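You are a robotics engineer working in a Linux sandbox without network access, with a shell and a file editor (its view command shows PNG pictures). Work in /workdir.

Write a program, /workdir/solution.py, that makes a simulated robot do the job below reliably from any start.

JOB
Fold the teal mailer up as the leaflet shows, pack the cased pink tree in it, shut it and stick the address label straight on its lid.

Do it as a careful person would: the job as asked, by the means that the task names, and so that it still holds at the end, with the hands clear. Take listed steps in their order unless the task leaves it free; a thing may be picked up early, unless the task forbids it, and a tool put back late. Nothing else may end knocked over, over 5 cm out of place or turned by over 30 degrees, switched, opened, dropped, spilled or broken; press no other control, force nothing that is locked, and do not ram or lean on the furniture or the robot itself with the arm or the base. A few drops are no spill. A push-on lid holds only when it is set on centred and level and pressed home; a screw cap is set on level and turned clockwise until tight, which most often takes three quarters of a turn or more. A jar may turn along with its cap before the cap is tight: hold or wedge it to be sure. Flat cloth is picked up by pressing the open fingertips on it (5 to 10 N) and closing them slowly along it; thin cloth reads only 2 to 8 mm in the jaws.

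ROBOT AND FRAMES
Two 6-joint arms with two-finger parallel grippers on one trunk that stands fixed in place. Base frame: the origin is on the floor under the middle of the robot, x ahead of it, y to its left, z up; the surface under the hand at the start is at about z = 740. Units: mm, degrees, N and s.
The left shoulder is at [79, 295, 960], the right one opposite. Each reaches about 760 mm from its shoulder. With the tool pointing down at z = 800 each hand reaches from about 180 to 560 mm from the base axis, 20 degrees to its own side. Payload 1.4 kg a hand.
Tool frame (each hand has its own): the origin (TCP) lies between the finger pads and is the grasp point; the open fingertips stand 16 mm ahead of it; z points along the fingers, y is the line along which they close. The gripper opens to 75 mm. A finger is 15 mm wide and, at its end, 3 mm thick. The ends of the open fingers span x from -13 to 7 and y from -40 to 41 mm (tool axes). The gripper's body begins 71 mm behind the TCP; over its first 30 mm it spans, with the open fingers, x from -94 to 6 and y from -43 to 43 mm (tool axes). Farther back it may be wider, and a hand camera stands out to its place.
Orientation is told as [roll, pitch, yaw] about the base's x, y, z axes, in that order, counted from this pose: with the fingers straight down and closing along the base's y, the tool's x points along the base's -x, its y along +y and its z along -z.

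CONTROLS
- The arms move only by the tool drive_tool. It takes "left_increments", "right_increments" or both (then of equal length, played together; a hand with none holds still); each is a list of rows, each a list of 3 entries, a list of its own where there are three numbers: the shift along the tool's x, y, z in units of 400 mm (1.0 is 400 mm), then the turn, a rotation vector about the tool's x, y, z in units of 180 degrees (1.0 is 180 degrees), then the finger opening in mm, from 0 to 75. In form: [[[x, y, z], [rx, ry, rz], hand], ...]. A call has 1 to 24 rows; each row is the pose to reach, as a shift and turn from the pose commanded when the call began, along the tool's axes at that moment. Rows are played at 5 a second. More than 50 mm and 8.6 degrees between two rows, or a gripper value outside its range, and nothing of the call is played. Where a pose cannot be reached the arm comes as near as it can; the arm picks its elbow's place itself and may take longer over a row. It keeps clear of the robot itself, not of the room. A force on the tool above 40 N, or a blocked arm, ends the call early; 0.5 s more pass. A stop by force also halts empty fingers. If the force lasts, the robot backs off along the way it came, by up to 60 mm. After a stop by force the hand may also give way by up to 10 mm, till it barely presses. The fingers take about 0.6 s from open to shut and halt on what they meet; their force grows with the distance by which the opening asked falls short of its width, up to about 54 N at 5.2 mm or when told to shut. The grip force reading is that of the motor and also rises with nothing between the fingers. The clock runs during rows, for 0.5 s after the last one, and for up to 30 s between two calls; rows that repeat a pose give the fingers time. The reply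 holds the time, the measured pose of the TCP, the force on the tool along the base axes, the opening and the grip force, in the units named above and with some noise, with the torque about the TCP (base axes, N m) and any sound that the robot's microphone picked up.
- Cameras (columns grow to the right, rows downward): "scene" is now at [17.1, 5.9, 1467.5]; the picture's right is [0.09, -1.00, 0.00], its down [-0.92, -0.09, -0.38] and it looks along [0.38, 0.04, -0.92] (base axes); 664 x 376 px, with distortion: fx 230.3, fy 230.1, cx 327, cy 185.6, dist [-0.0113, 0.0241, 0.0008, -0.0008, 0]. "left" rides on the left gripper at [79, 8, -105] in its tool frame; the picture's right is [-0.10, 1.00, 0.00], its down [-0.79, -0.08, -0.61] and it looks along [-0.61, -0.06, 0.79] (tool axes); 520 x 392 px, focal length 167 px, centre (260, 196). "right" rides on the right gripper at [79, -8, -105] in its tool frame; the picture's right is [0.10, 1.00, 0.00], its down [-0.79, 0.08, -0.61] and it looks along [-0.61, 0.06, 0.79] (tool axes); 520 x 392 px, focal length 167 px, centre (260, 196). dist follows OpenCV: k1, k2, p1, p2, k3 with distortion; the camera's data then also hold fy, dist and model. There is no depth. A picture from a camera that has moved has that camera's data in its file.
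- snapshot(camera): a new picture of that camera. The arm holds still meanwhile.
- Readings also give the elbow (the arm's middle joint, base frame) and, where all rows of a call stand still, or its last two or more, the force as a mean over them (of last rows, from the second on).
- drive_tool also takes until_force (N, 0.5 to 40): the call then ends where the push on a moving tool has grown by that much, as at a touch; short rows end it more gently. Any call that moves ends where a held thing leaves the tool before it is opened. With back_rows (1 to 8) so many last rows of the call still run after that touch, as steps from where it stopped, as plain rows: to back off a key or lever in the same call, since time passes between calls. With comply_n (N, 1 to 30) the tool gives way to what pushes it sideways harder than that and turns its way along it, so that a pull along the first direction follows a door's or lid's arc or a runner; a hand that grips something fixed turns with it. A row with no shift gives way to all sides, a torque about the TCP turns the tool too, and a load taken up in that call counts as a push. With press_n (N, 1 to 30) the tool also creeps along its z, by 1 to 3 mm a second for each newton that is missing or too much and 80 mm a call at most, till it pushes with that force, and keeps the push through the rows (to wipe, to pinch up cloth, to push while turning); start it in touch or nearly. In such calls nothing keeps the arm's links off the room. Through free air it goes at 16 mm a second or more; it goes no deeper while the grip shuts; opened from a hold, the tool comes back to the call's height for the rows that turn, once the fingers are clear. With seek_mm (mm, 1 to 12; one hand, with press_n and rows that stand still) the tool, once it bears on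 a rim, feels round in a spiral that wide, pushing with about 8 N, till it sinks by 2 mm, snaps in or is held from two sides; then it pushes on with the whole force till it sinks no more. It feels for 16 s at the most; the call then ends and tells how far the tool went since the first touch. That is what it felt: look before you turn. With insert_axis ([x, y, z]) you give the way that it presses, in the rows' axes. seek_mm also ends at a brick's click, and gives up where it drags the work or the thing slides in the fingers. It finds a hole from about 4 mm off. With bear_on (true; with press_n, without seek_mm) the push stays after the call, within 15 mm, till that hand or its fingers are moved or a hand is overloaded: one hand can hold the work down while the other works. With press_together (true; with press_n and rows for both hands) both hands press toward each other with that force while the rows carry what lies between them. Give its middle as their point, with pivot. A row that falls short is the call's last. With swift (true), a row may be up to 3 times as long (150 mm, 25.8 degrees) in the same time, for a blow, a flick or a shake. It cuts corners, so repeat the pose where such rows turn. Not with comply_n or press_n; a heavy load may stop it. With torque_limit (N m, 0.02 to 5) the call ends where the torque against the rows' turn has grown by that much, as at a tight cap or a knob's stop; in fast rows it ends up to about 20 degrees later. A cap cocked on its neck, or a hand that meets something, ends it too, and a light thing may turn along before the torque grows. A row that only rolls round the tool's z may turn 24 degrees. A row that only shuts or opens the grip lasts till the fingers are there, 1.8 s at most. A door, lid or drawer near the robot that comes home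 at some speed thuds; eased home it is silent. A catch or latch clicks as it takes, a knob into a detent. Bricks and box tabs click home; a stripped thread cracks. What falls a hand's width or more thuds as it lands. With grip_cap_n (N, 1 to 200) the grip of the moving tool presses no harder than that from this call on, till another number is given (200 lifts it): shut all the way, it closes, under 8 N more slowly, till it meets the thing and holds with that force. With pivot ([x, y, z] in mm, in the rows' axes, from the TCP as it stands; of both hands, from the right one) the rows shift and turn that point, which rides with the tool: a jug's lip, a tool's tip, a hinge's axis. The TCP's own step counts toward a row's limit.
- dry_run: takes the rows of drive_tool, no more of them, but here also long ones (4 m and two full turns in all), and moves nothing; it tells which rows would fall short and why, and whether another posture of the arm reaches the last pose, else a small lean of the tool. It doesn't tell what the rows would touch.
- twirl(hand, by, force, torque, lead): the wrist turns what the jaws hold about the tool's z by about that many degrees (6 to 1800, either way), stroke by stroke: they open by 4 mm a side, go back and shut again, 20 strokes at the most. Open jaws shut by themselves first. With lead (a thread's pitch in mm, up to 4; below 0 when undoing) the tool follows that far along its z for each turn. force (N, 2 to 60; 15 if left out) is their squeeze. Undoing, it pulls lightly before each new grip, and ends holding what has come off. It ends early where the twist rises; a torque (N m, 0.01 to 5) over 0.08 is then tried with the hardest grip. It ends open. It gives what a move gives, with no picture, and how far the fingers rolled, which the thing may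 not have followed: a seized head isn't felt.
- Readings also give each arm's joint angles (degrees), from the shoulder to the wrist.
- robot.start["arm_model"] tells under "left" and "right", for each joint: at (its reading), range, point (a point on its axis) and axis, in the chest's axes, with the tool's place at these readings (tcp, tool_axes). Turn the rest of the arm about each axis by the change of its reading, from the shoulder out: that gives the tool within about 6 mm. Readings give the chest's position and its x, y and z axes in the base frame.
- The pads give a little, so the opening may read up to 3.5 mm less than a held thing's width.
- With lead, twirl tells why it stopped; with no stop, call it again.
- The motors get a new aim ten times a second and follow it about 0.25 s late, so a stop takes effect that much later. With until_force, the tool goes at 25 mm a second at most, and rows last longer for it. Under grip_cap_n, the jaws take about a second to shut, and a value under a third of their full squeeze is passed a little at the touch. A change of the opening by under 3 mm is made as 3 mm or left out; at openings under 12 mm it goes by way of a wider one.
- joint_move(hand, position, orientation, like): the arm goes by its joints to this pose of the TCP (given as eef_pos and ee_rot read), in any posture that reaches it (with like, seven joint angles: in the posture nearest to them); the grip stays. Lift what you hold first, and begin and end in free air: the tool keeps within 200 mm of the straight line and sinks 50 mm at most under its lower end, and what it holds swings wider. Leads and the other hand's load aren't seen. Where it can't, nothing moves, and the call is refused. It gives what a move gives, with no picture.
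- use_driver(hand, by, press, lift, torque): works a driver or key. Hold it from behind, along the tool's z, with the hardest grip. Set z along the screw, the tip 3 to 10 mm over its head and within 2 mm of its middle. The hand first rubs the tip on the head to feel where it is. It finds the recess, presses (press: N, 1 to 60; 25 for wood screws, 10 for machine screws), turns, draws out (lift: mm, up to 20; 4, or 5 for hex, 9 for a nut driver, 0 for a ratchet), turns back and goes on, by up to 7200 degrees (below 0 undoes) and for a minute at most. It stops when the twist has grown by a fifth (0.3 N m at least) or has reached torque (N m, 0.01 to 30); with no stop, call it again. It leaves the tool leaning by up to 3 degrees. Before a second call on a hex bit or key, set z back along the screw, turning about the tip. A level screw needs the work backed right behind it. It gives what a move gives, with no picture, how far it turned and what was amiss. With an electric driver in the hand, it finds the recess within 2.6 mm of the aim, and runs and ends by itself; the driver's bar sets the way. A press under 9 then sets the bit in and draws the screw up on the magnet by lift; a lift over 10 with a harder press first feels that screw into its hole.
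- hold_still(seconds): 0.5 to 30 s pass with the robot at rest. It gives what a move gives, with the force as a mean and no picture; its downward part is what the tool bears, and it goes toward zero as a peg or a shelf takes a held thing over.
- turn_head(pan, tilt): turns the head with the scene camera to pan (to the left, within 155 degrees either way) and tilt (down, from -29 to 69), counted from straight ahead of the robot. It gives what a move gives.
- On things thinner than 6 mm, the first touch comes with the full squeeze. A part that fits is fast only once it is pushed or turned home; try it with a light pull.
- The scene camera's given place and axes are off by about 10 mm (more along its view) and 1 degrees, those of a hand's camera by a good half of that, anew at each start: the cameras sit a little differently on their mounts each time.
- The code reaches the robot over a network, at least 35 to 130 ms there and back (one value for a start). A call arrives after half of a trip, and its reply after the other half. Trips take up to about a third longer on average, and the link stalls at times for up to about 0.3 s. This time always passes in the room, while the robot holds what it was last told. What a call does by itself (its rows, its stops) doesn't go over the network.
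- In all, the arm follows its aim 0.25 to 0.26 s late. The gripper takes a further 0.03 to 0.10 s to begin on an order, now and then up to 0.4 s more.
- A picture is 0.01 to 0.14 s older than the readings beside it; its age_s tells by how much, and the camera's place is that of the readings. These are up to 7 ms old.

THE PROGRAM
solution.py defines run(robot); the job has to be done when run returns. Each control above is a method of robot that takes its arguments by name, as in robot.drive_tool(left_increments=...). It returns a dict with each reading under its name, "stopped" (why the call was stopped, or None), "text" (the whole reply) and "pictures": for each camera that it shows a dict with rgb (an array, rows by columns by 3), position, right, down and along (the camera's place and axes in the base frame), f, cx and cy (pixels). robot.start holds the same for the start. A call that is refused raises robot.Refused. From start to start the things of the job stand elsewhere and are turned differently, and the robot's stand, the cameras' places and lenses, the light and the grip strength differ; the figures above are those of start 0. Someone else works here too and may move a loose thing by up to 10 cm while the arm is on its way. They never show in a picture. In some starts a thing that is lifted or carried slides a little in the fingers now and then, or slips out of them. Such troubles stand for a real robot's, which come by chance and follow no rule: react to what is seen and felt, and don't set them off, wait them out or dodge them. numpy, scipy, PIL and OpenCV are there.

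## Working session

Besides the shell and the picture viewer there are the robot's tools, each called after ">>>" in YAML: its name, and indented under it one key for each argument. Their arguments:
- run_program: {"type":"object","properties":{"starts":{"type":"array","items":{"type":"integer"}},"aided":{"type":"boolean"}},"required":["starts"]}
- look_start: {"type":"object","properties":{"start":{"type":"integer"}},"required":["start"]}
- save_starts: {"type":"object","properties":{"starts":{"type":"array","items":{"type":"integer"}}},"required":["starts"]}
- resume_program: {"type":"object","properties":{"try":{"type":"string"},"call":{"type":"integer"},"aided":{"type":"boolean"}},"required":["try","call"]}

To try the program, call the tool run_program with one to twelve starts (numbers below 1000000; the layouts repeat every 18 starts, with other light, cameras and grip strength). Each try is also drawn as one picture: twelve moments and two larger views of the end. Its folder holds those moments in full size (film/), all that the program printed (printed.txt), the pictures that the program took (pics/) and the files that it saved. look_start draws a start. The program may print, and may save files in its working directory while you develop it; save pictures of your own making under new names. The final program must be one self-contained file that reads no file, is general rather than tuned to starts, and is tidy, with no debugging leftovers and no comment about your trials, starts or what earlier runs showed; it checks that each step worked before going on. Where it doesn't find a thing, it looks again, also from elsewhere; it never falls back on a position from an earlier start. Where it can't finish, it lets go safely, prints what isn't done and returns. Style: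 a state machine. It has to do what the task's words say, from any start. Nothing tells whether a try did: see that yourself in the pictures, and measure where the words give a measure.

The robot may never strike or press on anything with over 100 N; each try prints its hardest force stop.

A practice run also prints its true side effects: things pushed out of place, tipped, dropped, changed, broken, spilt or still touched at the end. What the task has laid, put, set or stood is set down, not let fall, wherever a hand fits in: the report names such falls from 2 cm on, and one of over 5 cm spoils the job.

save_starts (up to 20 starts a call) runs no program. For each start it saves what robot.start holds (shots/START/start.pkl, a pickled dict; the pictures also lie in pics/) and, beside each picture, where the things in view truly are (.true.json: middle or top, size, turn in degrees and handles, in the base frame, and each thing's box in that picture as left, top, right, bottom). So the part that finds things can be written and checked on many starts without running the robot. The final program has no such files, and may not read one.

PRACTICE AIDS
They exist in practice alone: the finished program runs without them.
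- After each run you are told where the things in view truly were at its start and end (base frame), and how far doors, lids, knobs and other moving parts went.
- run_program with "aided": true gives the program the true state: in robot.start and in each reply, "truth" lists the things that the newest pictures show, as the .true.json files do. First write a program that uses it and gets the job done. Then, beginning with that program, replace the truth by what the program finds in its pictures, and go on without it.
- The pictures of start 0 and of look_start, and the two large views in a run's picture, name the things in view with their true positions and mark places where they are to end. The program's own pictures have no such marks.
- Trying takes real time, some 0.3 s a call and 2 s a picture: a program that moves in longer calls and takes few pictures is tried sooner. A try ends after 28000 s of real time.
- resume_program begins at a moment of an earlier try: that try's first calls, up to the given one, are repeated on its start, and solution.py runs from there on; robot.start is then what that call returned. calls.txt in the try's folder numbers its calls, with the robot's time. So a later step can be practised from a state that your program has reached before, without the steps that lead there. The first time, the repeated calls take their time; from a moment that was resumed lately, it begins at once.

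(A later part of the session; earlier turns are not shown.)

```bash
cd /workdir && wc -l src/*.py && cat src/a_geom.py src/b_mailer.py
```

```text
   204 src/a_geom.py
   102 src/b_mailer.py
   254 src/c_sight.py
   107 src/d_belief.py
   166 src/dd_room.py
   336 src/e_body.py
   177 src/f_plan.py
   286 src/g_paths.py
   294 src/h_hands.py
    67 src/i_case.py
   175 src/j_mover.py
    92 src/k_label.py
  2260 total
import numpy as np
from scipy.spatial.transform import Rotation

# ---------------------------------------------------------------------------
# Poses: 4 x 4 matrices in mm and degrees; every function takes stacks of them
# ---------------------------------------------------------------------------

TABLE = 740.0
DOWN = np.diag([-1.0, 1.0, -1.0, 1.0])


def vec(*parts):
    return np.stack(np.broadcast_arrays(*parts), -1).astype(float)


def norm(v):
    return np.linalg.norm(v, axis=-1)


def unit(v):
    return v / np.maximum(norm(v), 1e-9)[..., None]


def sind(a):
    return np.sin(np.radians(a))


def cosd(a):
    return np.cos(np.radians(a))


def atand(y, x):
    return np.degrees(np.arctan2(y, x))


def wrap(a, period=360):
    return (a + period / 2) % period - period / 2


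def shift(*p):
    p = np.asarray(p[0], float) if len(p) == 1 else vec(*p)
    M = np.tile(np.eye(4), p.shape[:-1] + (1, 1))
    M[..., :3, 3] = p
    return M


def spin(*v):
    """Turn by a rotation vector."""
    v = np.asarray(v[0], float) if len(v) == 1 else vec(*v)
    M = shift(0 * v)
    if v.size:
        M[..., :3, :3] = Rotation.from_rotvec(np.radians(v).reshape(-1, 3)).as_matrix().reshape(v.shape + (3,))
    return M


def rotvec(M):
    v = Rotation.from_matrix(M[..., :3, :3].reshape(-1, 3, 3)).as_rotvec(degrees=True)
    return v.reshape(M.shape[:-2] + (3,))


def nudge(d, about=(0, 0, 0)):
    """Shift by d[:3] and turn by d[3:6] about a point."""
    return shift(d[..., :3] + about) @ spin(d[..., 3:6]) @ shift(-np.asarray(about, float))


def inv(M):
    return np.linalg.inv(M)


def apply(M, p):
    return np.einsum('...ij,...j->...i', M[..., :3, :3], np.asarray(p, float)) + M[..., :3, 3]


def carry(M, points):
    """Every point by every pose."""
    return points @ np.swapaxes(M[..., :3, :3], -1, -2) + M[..., None, :3, 3]


def blend(A, B, t):
    t = np.asarray(t, float)[..., None]
    return shift(t * (B[:3, 3] - A[:3, 3])) @ A @ spin(t * rotvec(inv(A) @ B))


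def on_table(x, y, yaw):
    return shift(x, y, TABLE) @ spin(0, 0, yaw)


def spot(M):
    """x, y and yaw of a pose."""
    return vec(M[..., 0, 3], M[..., 1, 3], atand(M[..., 1, 0], M[..., 0, 0]))


# ---------------------------------------------------------------------------
# The arms
# ---------------------------------------------------------------------------

SIDE = {'left': 1, 'right': -1}
HAND = {1: 'left', -1: 'right'}
OTHER = {'left': 'right', 'right': 'left'}
Q_MIN = np.array([-148, -88, 2, -88, 2, -118.0])
Q_MAX = np.array([173, 118, 175, 88, 178, 118.0])
STIFFNESS = np.array([75, 75, 77, 10.5, 10.8, 10.5])     # N m / rad of the motors
FLEX = np.array([0, 0.05, 0.06, 0.15, 0.3, 0.1])        # degrees / N m behind the encoders
FRICTION = np.array([0.08, 0.25, 0.18, 0.1, 0.12, 0.1])  # degrees that a joint trails
MASSES = [(1.2, (0, 0, 140)), (1.0, (130, 0, 50)), (0.45, (20, 0, -50)), (0.4, (0, 0, -30)),
          (0.55, (-35, 0, -75))]
UPPER_ARM, FOREARM, FOREARM_RISE = 264.0, np.hypot(245, 60), atand(60, 245)
WRIST_CENTRE = np.array([-44, 0, -166.3])


def shoulder(hand):
    return np.array([60, 300 * SIDE[hand], 960.0])


def links(hand, q):
    """Frames of the upper arm, the forearm, the two wrist links and the tool."""
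    s, q = SIDE[hand], np.moveaxis(q, -1, 0)
    upper = shift(shoulder(hand)) @ spin(0, 0, -s * q[0]) @ shift(20, 0, 0) @ spin(0, q[1], 0)
    fore = upper @ shift(0, 0, UPPER_ARM) @ spin(0, q[2] - 90, 0)
    wrist = fore @ shift(245, 0, 60) @ spin(0, q[3] - 90, 0)
    yoke = wrist @ shift(0, 0, -74) @ spin(s * (q[4] - 90), 0, 0)
    return upper, fore, wrist, yoke, yoke @ spin(0, 0, s * q[5]) @ DOWN @ shift(-WRIST_CENTRE)


def forward(hand, q):
    return links(hand, q)[-1]


def inverse(hand, M):
    """Joint angles for a tool pose; far outside their range where there are none."""
    w = apply(M, WRIST_CENTRE) - shoulder(hand)
    heading = atand(w[..., 1], w[..., 0])
    R = spin(0, 0, -heading) @ M @ DOWN
    pitch, twist = atand(R[..., 0, 2], R[..., 2, 2]), atand(R[..., 1, 0], R[..., 1, 1])
    roll = -np.degrees(np.arcsin(np.clip(R[..., 1, 2], -1, 1)))
    out, up = norm(w[..., :2]) - 20 + 74 * sind(pitch), w[..., 2] + 74 * cosd(pitch)
    span = np.hypot(out, up)
    k = (UPPER_ARM ** 2 + span ** 2 - FOREARM ** 2) / (2 * UPPER_ARM * span)
    lift = atand(out, up) - np.degrees(np.arccos(np.clip(k, -1, 1)))
    droop = FOREARM_RISE - atand(up - UPPER_ARM * cosd(lift), out - UPPER_ARM * sind(lift))
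    elbow = droop - lift + 90 - 500 * np.maximum(k - 1, 0)
    s = SIDE[hand]
    return vec(-s * heading, lift, elbow, pitch - droop + 90, 90 + s * roll, s * twist)


def joint_margin(q):
    """Degrees to the nearest joint limit; a stretched elbow counts as one."""
    stretch = (q[..., 2] - FOREARM_RISE - 12) / 2
    return np.minimum(np.minimum(q - Q_MIN, Q_MAX - q).min(-1), stretch)


def levers(hand, q, point, count=6):
    """Metres that a point moves per radian of each joint."""
    s = SIDE[hand]
    F = links(hand, q)
    axes = [np.array([0, 0, -s]), F[0][..., :3, 1], F[1][..., :3, 1], F[2][..., :3, 1],
            s * F[3][..., :3, 0], s * F[3][..., :3, 2]]
    origins = [shoulder(hand)] + [F[i][..., :3, 3] for i in (0, 1, 2, 3, 3)]
    return np.stack([np.cross(a, point - o) * (i < count) / 1000
                     for i, (a, o) in enumerate(zip(axes, origins))], -2)


def weight_torque(hand, q):
    return sum(9.81 * mass * levers(hand, q, apply(F, centre), i + 2)[..., 2]
               for i, (F, (mass, centre)) in enumerate(zip(links(hand, q), MASSES)))


# Points of the tool: the middle of the shut fingertips, their corner on the camera's side, and the pads' middle.
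TIP, HEEL, PAD = np.array([-1, 0, 16.0]), np.array([5, 0, 16.0]), np.array([-5, 0, 0.0])


def posed(point, yaw=0, pitch=0, roll=0, at=TIP):
    """Tool pose with its point `at` on `point`. Unturned, the fingers point down and close along y
    with the camera toward -x; pitch leans the hand toward +x and roll toward -y."""
    return shift(point) @ spin(0, 0, yaw) @ spin(roll, 0, 0) @ spin(0, pitch, 0) @ DOWN @ shift(-at)


FINGER_BALLS = np.array([(x, y, z, r) for z, y, r, xs in (
    (13, 0, 3.5, (3, -5)), (5, 0, 4.5, (2, -7, -14)), (-6, 1, 6, (1, -10, -21)),
    (-19, 3, 8, (0, -14, -27)), (-34, 6, 10, (-2, -20, -37)), (-52, 11, 13, (-4, -24, -44, -64)))
    for x in xs], float)
BODY_BALLS = np.array(
    [(x, y, -74, 15) for x in (-6, -31, -56, -81) for y in (-31, -10, 10, 31)]
    + [(-82, 0, -93, 17)] + [(-44, 0, z, 33) for z in (-105, -135, -165)]
    + [(x, 0, -113, 13) for x in (0, 20, 40, 60)] + [(86, 0, -114, 25)], float)
ARM_BALLS = [np.array([(0, 0, z, 48) for z in (50, 100, 155, 210, 264)], float),
             np.array([(x, 0, 57, 42) for x in (10, 60, 110, 160, 205)], float),
             np.array([(5, 0, -8, 48), (45, 0, -74, 35), (78, 0, -74, 35)], float)]
FINGERS = 2 * len(FINGER_BALLS)


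RADII = np.concatenate([FINGER_BALLS, FINGER_BALLS, BODY_BALLS, *ARM_BALLS])[:, 3]
HAND_BALLS = FINGERS + len(BODY_BALLS)


def hand_balls(M, gap):
    fingers = [carry(M @ shift(0, s * np.asarray(gap) / 2, 0), FINGER_BALLS[:, :3] * (1, s, 1)) for s in (1, -1)]
    return np.concatenate([*fingers, carry(M, BODY_BALLS[:, :3])], -2)


def arm_balls(hand, q, gap):
    """Centres and radii of balls that cover an arm, the fingers first."""
    F = links(hand, q)
    return np.concatenate([hand_balls(F[-1], gap)] + [carry(M, b[:, :3]) for M, b in zip(F, ARM_BALLS)], -2), RADII
import cv2
from a_geom import *

# ---------------------------------------------------------------------------
# The mailer. Its frame lies on the table under the middle of its bottom, x toward the lid.
# ---------------------------------------------------------------------------

CARD, WALL = 2.6, 60.5   # thickness of the card, height of a finished side


class Panel:
    """A flat piece of card that turns about a crease on its parent; angles count from flat."""

    def __init__(self, name, parent, pivot, axis, outline, holes=()):
        self.name, self.parent = name, parent
        self.pivot, self.axis = np.array([*pivot, CARD / 2]), np.array([*axis, 0.0])
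        self.rings = [np.array(ring, float) for ring in (outline, *holes)]
        hull = cv2.convexHull(self.rings[0].astype(np.float32))[:, 0].astype(float)
        step = unit(np.roll(hull, -1, 0) - hull)
        normal = np.c_[step[:, 1], -step[:, 0]]
        self.sides = np.c_[normal, 0 * hull[:, 0], -(normal * hull).sum(1)]
        self.planes = np.vstack([(0, 0, 1, -CARD), (0, 0, -1, 0), self.sides])
        self.corners = np.c_[hull, np.full(len(hull), CARD / 2)]


def cut_blank():
    def both(half):
        return half + [(x, -y) for x, y in half[::-1]]

    def arc(x, y, r, angles):
        return [(x + r * cosd(a), y + r * sind(a)) for a in angles]

    slots = [[(a * 18.6, b * 78.2), (a * 43.3, b * 78.2), (a * 43.3, b * 82.9), (a * 18.6, b * 82.9)]
             for a in (1, -1) for b in (1, -1)]
    notch, round_end = arc(-116.6, 0, 11, (15, 40, 65, 90)), arc(265.5, 54, 17, (90, 67, 45, 22, 0))
    panels = [
        Panel('bottom', None, (0, 0), (0, 0), both([(-59, 88), (59, 88)]), slots),
        Panel('front', 'bottom', (-59, 0), (0, 1), both(notch + [(-116.6, 84.7), (-59, 84.7)])),
        Panel('back', 'bottom', (59, 0), (0, -1), both([(59, 84.7), (117, 84.7)])),
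        Panel('lid', 'back', (117, 0), (0, -1), both([(117, 76.5), (231.5, 76.5)])),
        Panel('tuck', 'lid', (231.5, 0), (0, -1), both([(231.5, 71)] + round_end))]
    ear = [(61.9, 84.7), (61.9, 134), (65.5, 138.1), (98, 138.1), (107.8, 123), (111.8, 112), (114.5, 84.7)]
    wing = [(119, 76.5), (121.7, 87.5), (126.3, 95), (131.5, 100.8), (168, 124.9), (207.6, 124.7), (224.6, 76.5)]
    for side, s in SIDE.items():
        for name, parent, crease, outline in (
                ('front ear', 'front', 84.7, [(-x, y) for x, y in ear]),
                ('back ear', 'back', 84.7, ear),
                ('outer', 'bottom', 88.2, [(-59.2, 88), (-59.2, 145.5), (59.2, 145.5), (59.2, 88)]),
                ('top', f'{side} outer', 146.1, [(-55.3, 145.5), (-55.3, 152.5), (55.3, 152.5), (55.3, 145.5)]),
                ('inner', f'{side} top', 153, [(-55.3, 152.5), (-52.5, 208.5), (52.5, 208.5), (55.3, 152.5)]),
                ('wing', 'lid', 76.5, wing)):
            panels.append(Panel(f'{side} {name}', parent, (0, s * crease), (s, 0),
                                [(x, s * y) for x, y in outline]))
    return panels


PANELS = cut_blank()
INDEX = {panel.name: i for i, panel in enumerate(PANELS)}
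RIDES_ON = np.eye(len(PANELS), dtype=bool)
for _i, _panel in enumerate(PANELS[1:], 1):
    RIDES_ON[_i] |= RIDES_ON[INDEX[_panel.parent]]


def folded(folds):
    """Poses of all panels, each from its place in the flat blank, for these crease angles."""
    own = (shift([p.pivot for p in PANELS]) @ spin(np.array([p.axis for p in PANELS]) * folds[:, None])
           @ shift([-p.pivot for p in PANELS]))
    for i, panel in enumerate(PANELS[1:], 1):
        own[i] = own[INDEX[panel.parent]] @ own[i]
    return own


def card_distance(frames, points, panels=PANELS):
    """Distance from points to each panel, the panels first."""
    result = []
    for panel in panels:
        M = frames[INDEX[panel.name]]
        local = (points - M[:3, 3]) @ M[:3, :3]
        beside = (local @ panel.sides[:, :3].T + panel.sides[:, 3]).max(-1)
        above = abs(local[..., 2] - CARD / 2) - CARD / 2
        result.append(np.hypot(np.maximum(beside, 0), np.maximum(above, 0)))
    return np.array(result)


def rim_samples(step=3.0):
    """Points along the rims of the panels, with their outward normals, panels and rings."""
    rows = []
    for i, panel in enumerate(PANELS):
        for r, ring in enumerate(panel.rings):
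            ends = np.roll(ring, -1, 0)
            outward = np.sign((ring[:, 0] * ends[:, 1] - ring[:, 1] * ends[:, 0]).sum()) * (-1 if r else 1)
            for a, b in zip(ring, ends):
                length, t = norm(b - a), unit(b - a)
                count = max(1, int((length - 2) / step))
                for d in (np.arange(count) + 0.5) / count * max(length - 2, 0) + min(1, length / 2):
                    rows.append((*(a + t * d), 0, outward * t[1], -outward * t[0], 0, i, r))
    rows = np.array(rows)
    return rows[:, :3], rows[:, 3:6], rows[:, 6].astype(int), rows[:, 7] > 0


RIM, RIM_NORMAL, RIM_PANEL, RIM_IN_SLOT = rim_samples()
RIM_ON_CREASE = (card_distance(folded(np.zeros(len(PANELS))), RIM + 0.9 * RIM_NORMAL) == 0).any(0)
```

```bash
cd /workdir && cat src/f_plan.py src/g_paths.py
```

```text
from e_body import *

# ---------------------------------------------------------------------------
# Choosing how a hand is turned. Paths are written for the mailer's left side, in its
# frame; for the right side they are mirrored.
# ---------------------------------------------------------------------------

MIRROR = {'left': np.eye(4), 'right': np.diag([1.0, -1.0, 1.0, 1.0])}
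SAME_SIDE = {'left': np.arange(len(PANELS)),
             'right': np.array([INDEX[' '.join(OTHER.get(word, word) for word in p.name.split())] for p in PANELS])}
FINGER_DEPTH = np.tile(16 - FINGER_BALLS[:, 2], 2)
ROOM_NEEDED = np.r_[np.interp(FINGER_DEPTH, (3, 11, 22, 68), (-3, -1.5, 0, 4)), np.full(len(BODY_BALLS), 6),
                    np.full(sum(map(len, ARM_BALLS)), 12)]
LID_PANELS = [panel for panel, rides in zip(PANELS, RIDES_ON) if rides[INDEX['lid']]]
TIP_CORNERS = np.array([(x, y, 16.0) for x in (-8, 6) for y in (-1.7, 1.7)])
TURNS = np.array([posed((0, 0, 0), yaw, pitch, roll, at=np.zeros(3))
                  for yaw in range(-180, 180, 15) for pitch in range(-60, 61, 10) for roll in range(-60, 61, 10)
                  if np.hypot(pitch, roll) < 66])


def mirrored(side, poses):
    return MIRROR[side] @ poses @ MIRROR[side]


def pressing(newtons):
    return np.array([0.0, 0.0, -newtons])


def creased(folds, **angles):
    folds = folds.copy()
    for name, angle in angles.items():
        folds[INDEX[name.replace('_', ' ')]] = angle
    return folds


def frame_of(name, folds):
    return folded(folds)[INDEX[name]]


def poking(point, direction, turns=TURNS):
    """Poses of a shut hand, turned every way, whose foremost corner touches a point."""
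    corners = carry(turns, TIP_CORNERS)
    depth = corners @ direction
    weight = np.exp(depth - depth.max(-1, keepdims=True))
    middle = (corners * weight[..., None]).sum(-2) / weight.sum(-1, keepdims=True)
    return shift(point - middle - (depth.max(-1) - middle @ direction)[..., None] * direction) @ turns


def crowding(spare):
    return np.exp(-np.maximum(spare, -30) / 3)


class Path:
    """Stages of a move, each with the poses that the tool could take (its ways), its opening and the crease
    angles. After the first, the fingers may touch the panels named; at its last stage the hand also keeps clear of the card
    in the passing states.
    A snug path may come that much nearer to the card. A free path may change from one way to another.
    A hand that holds the mailer takes the share `lever` of the other's push."""

    def __init__(self, stages, touching=(), free=False, bias=0.0, contact=TIP, press=0, passing=(), snug=0, lever=1):
        poses, gaps, folds = zip(*stages)
        self.poses = np.array(np.broadcast_arrays(*poses)).reshape(len(stages), -1, 4, 4)
        self.gaps, self.folds = np.array(gaps, float), np.array(folds)
        self.touching, self.free, self.contact, self.press = touching, free, contact, press
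        self.passing, self.lever, self.renew = passing, lever, None
        self.slack, self.cost = np.full((2, *self.poses.shape[:2]), -99.0)
        needed = (RADII + ROOM_NEEDED)[:HAND_BALLS]
        for i, (poses, gap, folds) in enumerate(zip(self.poses, self.gaps, self.folds)):
            centres = hand_balls(poses, gap)
            ways = np.flatnonzero((centres[..., 2] - needed).min(1) > -3)
            centres = centres[ways]
            card = np.min([card_distance(folded(state), centres) for state in self.states(i)], 0) + snug
            card[[INDEX[name] for name in touching if i], :, :FINGERS] = 99
            spare = np.minimum(card.min(0), centres[..., 2])
            self.slack[i, ways], self.cost[i, ways] = (spare - needed).min(1), crowding(spare - needed).sum(1)
        self.cost += bias
        if not free:
            self.slack[:] = self.slack.min(0)

    def states(self, i):
        return [self.folds[i], *(self.passing if i == len(self.folds) - 1 else ())]

    def surroundings(self, body, hand, poses, gap):
        """Joint angles, their margins, the arm's balls and their spare room, for poses in the room."""
        q = body.belief.joints(hand, poses)
        margin = joint_margin(q) - 4
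        reached = margin > -3
        centres = body.belief.balls(hand, q[reached], gap)[0]
        spare = np.minimum(body.room.obstacles(centres) - np.maximum(ROOM_NEEDED, 5),
                           plate_distance(centres) - ROOM_NEEDED) - RADII
        if self.press:
            command = loaded(hand, q[reached], TIP, pressing(self.press))
            margin[reached] = np.minimum(margin[reached], joint_margin(command) - 3)
            spare = np.minimum(spare, plate_distance(arm_balls(hand, command, gap)[0]) - RADII - 6)
        return q, margin, reached, centres, spare

    def leeway(self, body, hand, side, boxes):
        """Roughly, how much room the joints and the surroundings leave for each of many poses of the mailer."""
        count = len(self.poses)
        best = np.full((len(boxes), 1), 99.0)
        for i in np.unique(np.rint(np.r_[np.linspace(0, count - 1, 5), 1, self.folds.sum(1).argmax()]).astype(int)):
            ways = np.flatnonzero(self.slack[i] >= 0)
            ways, alive = ways[::1 + len(ways) // 70], best.max(1) > -3
            if not len(ways):
                return np.full(len(boxes), -99.0)
            poses = boxes[alive, None] @ mirrored(side, self.poses[i, ways])
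            _, margin, reached, centres, spare = self.surroundings(body, hand, poses, self.gaps[i])
            wrist = carry(inv(boxes[alive])[np.nonzero(reached)[0]], centres[:, -3:])
            card = card_distance(folded(self.folds[i][SAME_SIDE[side]]), wrist, LID_PANELS).min(0)
            spare[:, -3:] = np.minimum(spare[:, -3:], card - (RADII + ROOM_NEEDED)[-3:])
            margin[reached] = np.minimum(margin[reached], spare.min(-1, initial=99) / 2)
            stage = np.full((len(boxes), len(ways)), -99.0)
            stage[alive] = margin
            best = np.minimum(best, stage.max(1, keepdims=True) if self.free else stage)
        return best.max(1)


class Plan:
    """The best way along a path for a hand and a pose of the mailer; its slack is below 0 where it is too tight."""

    def __init__(self, body, hand, side, path, box, others):
        self.hand, self.side, self.path, self.belief = hand, side, path, body.belief
        self.slack, self.cost = -99.0, 1e6
        slack, cost = np.full(path.slack.shape, -99.0), np.full(path.slack.shape, 1e6)
        q = np.zeros(slack.shape + (6,))
        for i, box in enumerate(np.broadcast_to(box, (len(slack), 4, 4))):
            ways = np.flatnonzero((path.slack[i] > -3) & (path.free or slack[:i].min(0, initial=0) > -3))
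            q[i, ways], margin, reached, centres, spare = path.surroundings(
                body, hand, box @ mirrored(side, path.poses[i, ways]), path.gaps[i])
            ways, margin = ways[reached], margin[reached]
            if not len(ways):
                return
            other = ball_distance(centres, *(others[i] if isinstance(others, list) else others))
            spare = np.minimum(spare, other - 10 - RADII - ROOM_NEEDED)
            for state in path.states(i):
                card = card_distance(box @ folded(state[SAME_SIDE[side]]), centres[:, HAND_BALLS:]).min(0)
                spare[:, HAND_BALLS:] = np.minimum(spare[:, HAND_BALLS:], card - (RADII + ROOM_NEEDED)[HAND_BALLS:])
            slack[i, ways] = np.minimum(np.minimum(spare.min(1), margin), path.slack[i, ways])
            cost[i, ways] = (path.cost[i, ways] + crowding(spare).sum(1) + crowding(spare.min(1) / 5)
                             + crowding(margin) + 3 * crowding(margin / 2.7) + 30 * (slack[i, ways] < 0))
        self.ways = self.smoothest(cost) if path.free else np.full(len(cost), cost.sum(0).argmin())
        stages = np.arange(len(cost))
        self.local, self.q = mirrored(side, path.poses[stages, self.ways]), q[stages, self.ways]
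        self.contact = apply(MIRROR[side], np.broadcast_to(path.contact, (cost.shape[1], 3))[self.ways[-1]])
        self.slack, self.cost = slack[stages, self.ways].min(), cost[stages, self.ways].mean()
        if norm(rotvec(inv(self.local[:-1]) @ self.local[1:])).max() > 45 and path.free:
            self.slack = -99.0

    def smoothest(self, cost):
        """The cheapest sequence of ways that turns little from stage to stage."""
        kept = np.argsort(cost, 1)[:, :500]
        turns = [self.path.poses[i, ways, :3, :3].reshape(-1, 9) for i, ways in enumerate(kept)]
        total, back = cost[0, kept[0]], []
        for i in range(1, len(cost)):
            angle = np.degrees(np.arccos(np.clip((turns[i] @ turns[i - 1].T - 1) / 2, -1, 1)))
            sums = total + (angle / 12) ** 2 + 1e3 * (angle > 27)
            back.append(sums.argmin(1))
            total = sums.min(1) + cost[i, kept[i]]
        choice = [total.argmin()]
        for link in back[::-1]:
            choice.append(link[choice[-1]])
        return kept[np.arange(len(cost)), choice[::-1]]

    def refresh(self):
        """Keep the way, but follow the creases as they are now believed to stand."""
        if self.path.renew:
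            path = self.path.renew(self.belief.folds[SAME_SIDE[self.side]])
            self.local = mirrored(self.side, path.poses[np.arange(len(self.ways)), self.ways])

    @property
    def poses(self):
        """The poses in the room, for the place where the mailer is now believed to be."""
        return self.belief.box @ self.local

    def balls(self):
        """The arm's balls at each stage."""
        return [self.belief.balls(self.hand, q, gap) for q, gap in zip(self.q, self.path.gaps)]
from f_plan import *

# ---------------------------------------------------------------------------
# The paths that fold the mailer
# ---------------------------------------------------------------------------

OVERBEND = 138.0   # card keeps about six tenths of a bend, so a wall bent this far stands nearly upright
PACKED = shift(0, 0, CARD) @ spin(0, 0, 90)   # the case in the mailer


def rest_angle(bend):
    """Where a crease comes to rest after a bend."""
    return max(0.64 * (bend - 10), 0)


def renewable(maker):
    """The path can be made again for other crease angles."""
    def make(folds, *rest, **named):
        path = maker(folds, *rest, **named)
        path.renew = lambda folds: maker(folds, *rest, **named)
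        return path
    return make


def finger_corner(side, gap):
    return HEEL + (0, side * 0.52 * gap, 0)


def choices(*options):
    return grid(*options).T


def pinch_path(folds, point, yaw, inner, width, run_up, crease, touching, pitch, stiff):
    """One finger presses `run_up` short of a point of a crease, the other takes the edge `width` beyond it.
    The hand rolls over and the edge rises with it, while the pressing finger slides into the crease; it must
    not get there first. `inner` is the side of the tool that the pressing finger is on. A stiff crease that
    is still flat wants the whole fingertip against the edge, so a small pitch."""
    def stage(roll, height, short, slack=0):
        gap = (width * cosd(rest) + short + slack - 3) / 1.04
        place = shift(np.add(point, (0, 0, height + 2.5 * sind(roll))))
        pose = place @ posed(apply(spin(0, 0, yaw), (0, inner * short, 0)), yaw, pitch,
                             -inner * roll, finger_corner(inner, gap))
        return pose, gap, creased(folds, **{crease: max(roll, 0) + rest})

    rest = folds[INDEX[crease]]
    shorts = np.linspace(run_up - 1, 0, int((run_up - 1) / 3.2) + 1)
    start = np.linspace(-2.5, 19.5, 12)
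    return Path([stage(-2.5, height, run_up, 7) for height in (40, 6, 0)]
                + [stage(roll, 0, shorts[i * len(shorts) // len(start)]) for i, roll in enumerate(start)]
                + [stage(roll, 0, 0, -4) for roll in np.linspace(21.5, 47, 4)],
                touching, bias=-pitch * (0.15 if stiff and rest < 4 else 0.01),
                contact=finger_corner(inner, width), press=16)


PITCHES = (-1, -5, -10, -17, -25, -35)


def front_pinch(folds):
    along, pitch = choices((-40, 30, 70), PITCHES)
    return pinch_path(folds, vec(-59, along, CARD), -90, 1, 57.6, 16, 'front',
                      ('bottom', 'front', 'left front ear', 'right front ear'), pitch, True)


def back_pinch(folds):
    """The outer finger stands in the notch between an ear and a wing."""
    return pinch_path(folds, (61.9, 105, CARD), -86, -1, 50.8, 14, 'back',
                      ('left outer', 'bottom', 'back', 'left back ear', 'left wing'), np.array(PITCHES), True)


def side_pinch(folds):
    return pinch_path(folds, (-10, 153, CARD), 0, -1, 55.5, 8, 'left inner', ('left outer', 'left top', 'left inner'),
                      np.array(PITCHES), False)


@renewable
def front_roll(folds):
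    """The hand takes the raised front wall and turns with it."""
    def stage(wall, depth, gap, lead=0, back_off=0):
        state = creased(folds, front=wall)
        hold = posed(vec(-59 - depth, along, CARD / 2), -90, pitch, 90 - lead) @ shift(0, 0, -back_off)
        return frame_of('front', state) @ hold, gap, state

    along, pitch = choices((-50, -25, 25, 50, 70), (5, -5, -15, -25, -35, -45))
    rest = folds[INDEX['front']]
    lead = np.clip(75 - rest, 0, 36)
    return Path([stage(rest, 44, 30, lead, 30), stage(rest, 44, 30, lead)]
                + [stage(a, 38, 3) for a in np.linspace(rest + lead, OVERBEND, 8)]
                + [stage(a, 38, 3) for a in np.linspace(OVERBEND, 86, 5)[1:]] + [stage(86, 38, 30, 0, 45)],
                ('front', 'left front ear', 'right front ear'), press=2)


@renewable
def back_roll(folds, last=OVERBEND):
    """The hand takes a wing and carries the lid round the back wall's crease, so that the lid stays straight."""
    pitch, bend = choices(np.arange(-15, -80, -5), (0, 12, 25))

    def stage(angle, back_off, gap):
        state = creased(folds, back=angle)
        wing = nudge(vec(0, 0, 0, bend * np.clip((90 - angle) / 60, 0, 1), 0, 0), (0, 76.5, CARD / 2))
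        hold = posed((186, 100, CARD / 2), -90, pitch, -90) @ shift(0, 0, -back_off)
        return frame_of('lid', state) @ wing @ hold, gap, state

    rest = folds[INDEX['back']]
    crease = apply(inv(stage(90, 0, 3)[0]), (59, 85, 59))
    return Path([stage(rest, 50, 36), stage(rest, 0, 36)]
                + [stage(a, 0, 3) for a in np.linspace(rest, last, 12)]
                + [stage(a, 0, 3) for a in np.linspace(last, 0.62 * last, 6)[1:]] + [stage(0.62 * last, 50, 36)],
                ('left wing', 'lid', 'tuck'), bias=bend / 10, contact=crease)


def poke_path(folds, name, point, last, inset=0):
    """A fingertip pushes a panel round its crease, and may move in toward it by `inset`."""
    def stage(angle, away):
        state = creased(folds, **{name: angle})
        M = frame_of(name, state)
        return poking(apply(M, (point[0], point[1] - inset * min(angle / 60, 1), -away)), M[:3, 2]), 0, state

    rest = folds[INDEX[name]]
    angles = np.linspace(rest, last, int((last - rest) / 19) + 2)
    return Path([stage(rest, 14)] + [stage(a, 0) for a in angles], free=True)


def ear_poke(folds, wall, last=138):
    """The push is low on the ear, where it hardly leans the wall."""
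    return poke_path(folds, f'left {wall} ear', (75 if wall == 'back' else -75, 124), last)


def wall_poke(folds, wall, last=140, along=70):
    return poke_path(folds, wall, (104 if wall == 'back' else -104, along), last)


SIDE_PANELS = ('left outer', 'left top', 'left inner', 'left front ear', 'left back ear')


def top_roll(folds):
    """The side's narrow top bends only if it is clamped. One finger slides under the inner wall as far as the
    top's crease; the hand bends that crease over, and then raises the side."""
    along, pitch = choices((-45, -35, -25, -15), (-10, -16, -22, -28))

    def slide(y, z, gap):
        return posed(vec(along, y, z), 0, pitch, -58, finger_corner(1, gap)), gap, folds

    def clamp(outer, top, gap=3, back_off=0):
        state = creased(folds, left_outer=outer, left_top=top, left_inner=0)
        hold = posed(vec(along, 146.6 + back_off, CARD / 2), 0, pitch, -90, HEEL)
        return frame_of('left top', state) @ hold, gap, state

    return Path([slide(228, 16, 34), slide(212, 5, 34), slide(185, 4, 30), slide(162, 3.5, 16), slide(147, 3.5, 9)]
                + [clamp(*angles) for angles in ((3, 29), (3, 50), (2, 72), (1, 95), (0, 115), (3, 93), (15, 76),
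                                                 (30, 68), (45, 62), (58, 56), (32, 60))]
                + [clamp(32, 60, 24, 70)], SIDE_PANELS, snug=9)


@renewable
def side_close(folds):
    """The open hand straddles the side, leaning out, and its outer finger brings the outer wall upright.
    The inner finger then takes the inner wall round and down; leaning in, the hand seats the tabs."""
    along, pitch = choices((-5, -20, 10), (0, -10, -20, -30, -40))

    def stage(outer, lean=42, gap=75, depth=11, bend=None, clear=0):
        state = creased(folds, left_outer=outer, **({'left_top': 80, 'left_inner': bend} if bend else {}))
        slope = max(outer, 48)
        point = vec(along, 89.5 + 58 * cosd(outer) - depth * cosd(slope) + clear,
                    max(1.3 + 58 * sind(outer) - depth * sind(slope), 3))
        return posed(point, 0, pitch, -lean, finger_corner(1, gap)), gap, state

    rest = folds[INDEX['left outer']]
    start = stage(rest, clear=9)
    return Path([(start[0] @ shift(0, 0, -75), *start[1:]), start] + [stage(a) for a in np.linspace(rest, 90, 5)]
                + [stage(90, *rest) for rest in ((42, 48), (20, 46, 12, 10), (0, 46, 14, 30), (0, 39, 27, 52),
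                                                 (0, 29, 36, 70), (-8, 20, 38, 86, 4), (-8, 14, 38, 100, 4),
                                                 (8, 10, 34, 100), (0, 9, 26, 100), (-14, 9, 26, 100, 3),
                                                 (0, 24, -15, 100))],
                SIDE_PANELS, snug=4, contact=finger_corner(1, 48))


@renewable
def wing_hold(folds, passing):
    """The hand takes the lid across the crease of a flat wing, clear of the tuck flap's way."""
    along, flip, slant = choices((180, 192, 204), (1, -1), (30, 40, 50, 60, 70))
    take = frame_of('lid', folds) @ posed(vec(along, 64, CARD / 2), -90 * flip, -slant * flip, -90 * flip)
    return Path([(take @ shift(0, 0, -75), 34, folds), (take, 34, folds), (take, 3, folds)], ('lid', 'left wing'),
                bias=-along / 30, press=4, passing=passing, contact=PAD)


@renewable
def tuck_hold(folds, passing):
    """The hand takes the tuck flap, which keeps the lid from leaning."""
    along, flip, pitch = choices((-35, -15, 10), (1, -1), np.arange(-48, 49, 12))
    clear, take = (frame_of('tuck', folds) @ posed(vec(x, along, CARD / 2), -90 * flip, pitch, -90 * flip)
                   for x in (305, 245))
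    return Path([(clear, 30, folds), (take, 30, folds), (take, 3, folds)], ['tuck'],
                bias=along / 15 + abs(pitch) / 40, press=5, passing=passing, contact=PAD, lever=0.5)


def tuck_poke(folds, last=110):
    """The tuck flap is bent no more than needed: its spring against the front wall keeps the lid shut."""
    return poke_path(folds, 'tuck', (274, -20), last)


def wing_poke(folds, last=155):
    """A wing has to stand square by itself, or it catches on the side as the lid comes down."""
    return poke_path(folds, 'left wing', (180, 117), last, 5)


@renewable
def lid_close(folds):
    """One finger goes down behind the lid while the other draws the tuck flap in. Held so, the lid is turned
    until the flap is behind the front wall; the finger on the lid then presses it home."""
    along, flip, pitch = choices((-35, -10, 15), (1, -1), (-40, -28, -15, -3, 12))

    def stage(depth, gap, clear, lean, lid, tuck):
        state = creased(folds, lid=lid, tuck=tuck)
        pose = posed(vec(231.5 - depth, along, -clear), -90 * flip, pitch, -flip * (90 + lean), HEEL)
        return frame_of('lid', state) @ pose @ shift(0, -0.52 * gap * flip, 0), gap, state

    def drawn(tuck, lid, clear=0, lean=20, reach=30):
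        """The front fingertip is on the flap, `reach` from its crease."""
        across = CARD / 2 * (1 - cosd(tuck)) + reach * sind(tuck) + clear
        depth = across * sind(lean) / cosd(lean) - reach * cosd(tuck) - CARD / 2 * sind(tuck)
        return stage(depth, across / cosd(lean) / 1.04, clear, lean, lid, tuck)

    lid, tuck = folds[INDEX['lid']], folds[INDEX['tuck']]
    touch = drawn(tuck, lid, 4)
    return Path([(touch[0] @ shift(0, 0, -back), *touch[1:]) for back in (60, 10)]
                + [drawn(tuck + share * (110 - tuck), lid, clear) for share, clear in ((0.35, 4), (0.7, 3), (1, 0))]
                + [drawn(110, angle) for angle in np.linspace(lid, 69, 6)[1:]]
                + [stage(*rest) for rest in ((23, 44, 0, 42, 72, 100), (23, 62, 0, 70, 76, 99), (23, 64, 0, 84, 90, 90),
                                             (23, 64, 45, 84, 90, 90))],
                ('lid', 'tuck'), bias=abs(pitch) / 40 + abs(along) / 30, contact=PAD, snug=2, press=10)


def hold_path(folds, points, touching, press=15, lean=52, count=1, passing=()):
    """The shut fingers come down on one of the points and stay there for `count` stages."""
    turns = TURNS[TURNS[:, 2, 2] < -cosd(lean)][::3]
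    poses = np.concatenate([poking(np.array(point), np.array([0, 0, -1.0]), turns) for point in points])
    return Path([(shift(0, 0, 12) @ poses, 0, folds)] + count * [(poses, 0, folds)], touching, press=press,
                passing=passing)


@renewable
def handle_path(folds, count=2, press=0, passing=()):
    """The hand takes the raised front wall from above, and keeps it upright until `count` stages are over."""
    along, flip, pitch = choices((-50, -38, -26, 26, 38, 55), (1, -1), (-50, -42, -34, -24, -10, 5, 20, 35))
    upright = creased(folds, front=90)
    take, keep = (frame_of('front', state) @ posed(vec(-93, along, CARD / 2), -90 * flip, pitch, 90 * flip)
                  for state in (folds, upright))
    above = shift(52 * frame_of('front', folds)[:3, :3] @ (-1, 0, 0)) @ take
    return Path([(above, 26, folds), (take, 26, folds)] + (count - 1) * [(keep, 3, upright)],
                ['front'] + [ear for ear in ('left front ear', 'right front ear') if folds[INDEX[ear]] < 20],
                bias=abs(pitch + 10) / 40, press=press, passing=passing, contact=PAD)


def moving(folds, passing):
    return RIDES_ON @ np.ptp(np.vstack([folds, passing]), axis=0) > 0


def front_hold(folds, passing):
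    if folds[INDEX['front']] > 60 and not moving(folds, passing)[INDEX['front']]:
        return handle_path(folds, press=9, passing=passing)


def fingertip_hold(folds, passing):
    """A fingertip presses on a panel that lies flat; that does not keep the mailer from tipping."""
    points, moves = [(0, -50, CARD), (0, 50, CARD)], moving(folds, passing)
    for side, s in SIDE.items():
        if folds[INDEX[f'{side} outer']] < 8 and not moves[INDEX[f'{side} inner']]:
            points += [(-20, 115 * s, CARD), (20, 115 * s, CARD), (0, 135 * s, CARD)]
    touching = [p.name for p, m in zip(PANELS, moves) if not m and p.name.endswith(('bottom', 'outer', 'top'))]
    return hold_path(folds, points, touching, passing=passing)


def packing_path(folds, pitches):
    """Setting the case down in the mailer, with the hand at any of these pitches."""
    put = PACKED @ posed((0, 0, 25), *choices((0, 180), pitches), at=PAD)
    return Path([(shift(0, 0, 75) @ put, 63, folds), (put, 63, folds)])


def case_path(folds, origin, target, touching=()):
    """The hand comes down on the tree's case, and sets it down elsewhere. Its pitch stays as it is;
    a roll that it needs for reach goes, since the case settles between the pads."""
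    flip, pitch, roll, turn = choices((0, 180), np.arange(-40, 41, 10), (0, -12, 12, -24, 24), (0, 180))
    take = origin @ posed((0, 0, 25), flip, pitch, roll, at=PAD)
    put = target @ posed((0, 0, 25), flip + turn, pitch, at=PAD)
    return Path([(take @ shift(0, 0, -70), 75, folds), (take, 75, folds), (put, 63, folds),
                 (shift(0, 0, 75) @ put, 63, folds)], touching, bias=abs(pitch) / 20 + abs(roll) / 3)
```

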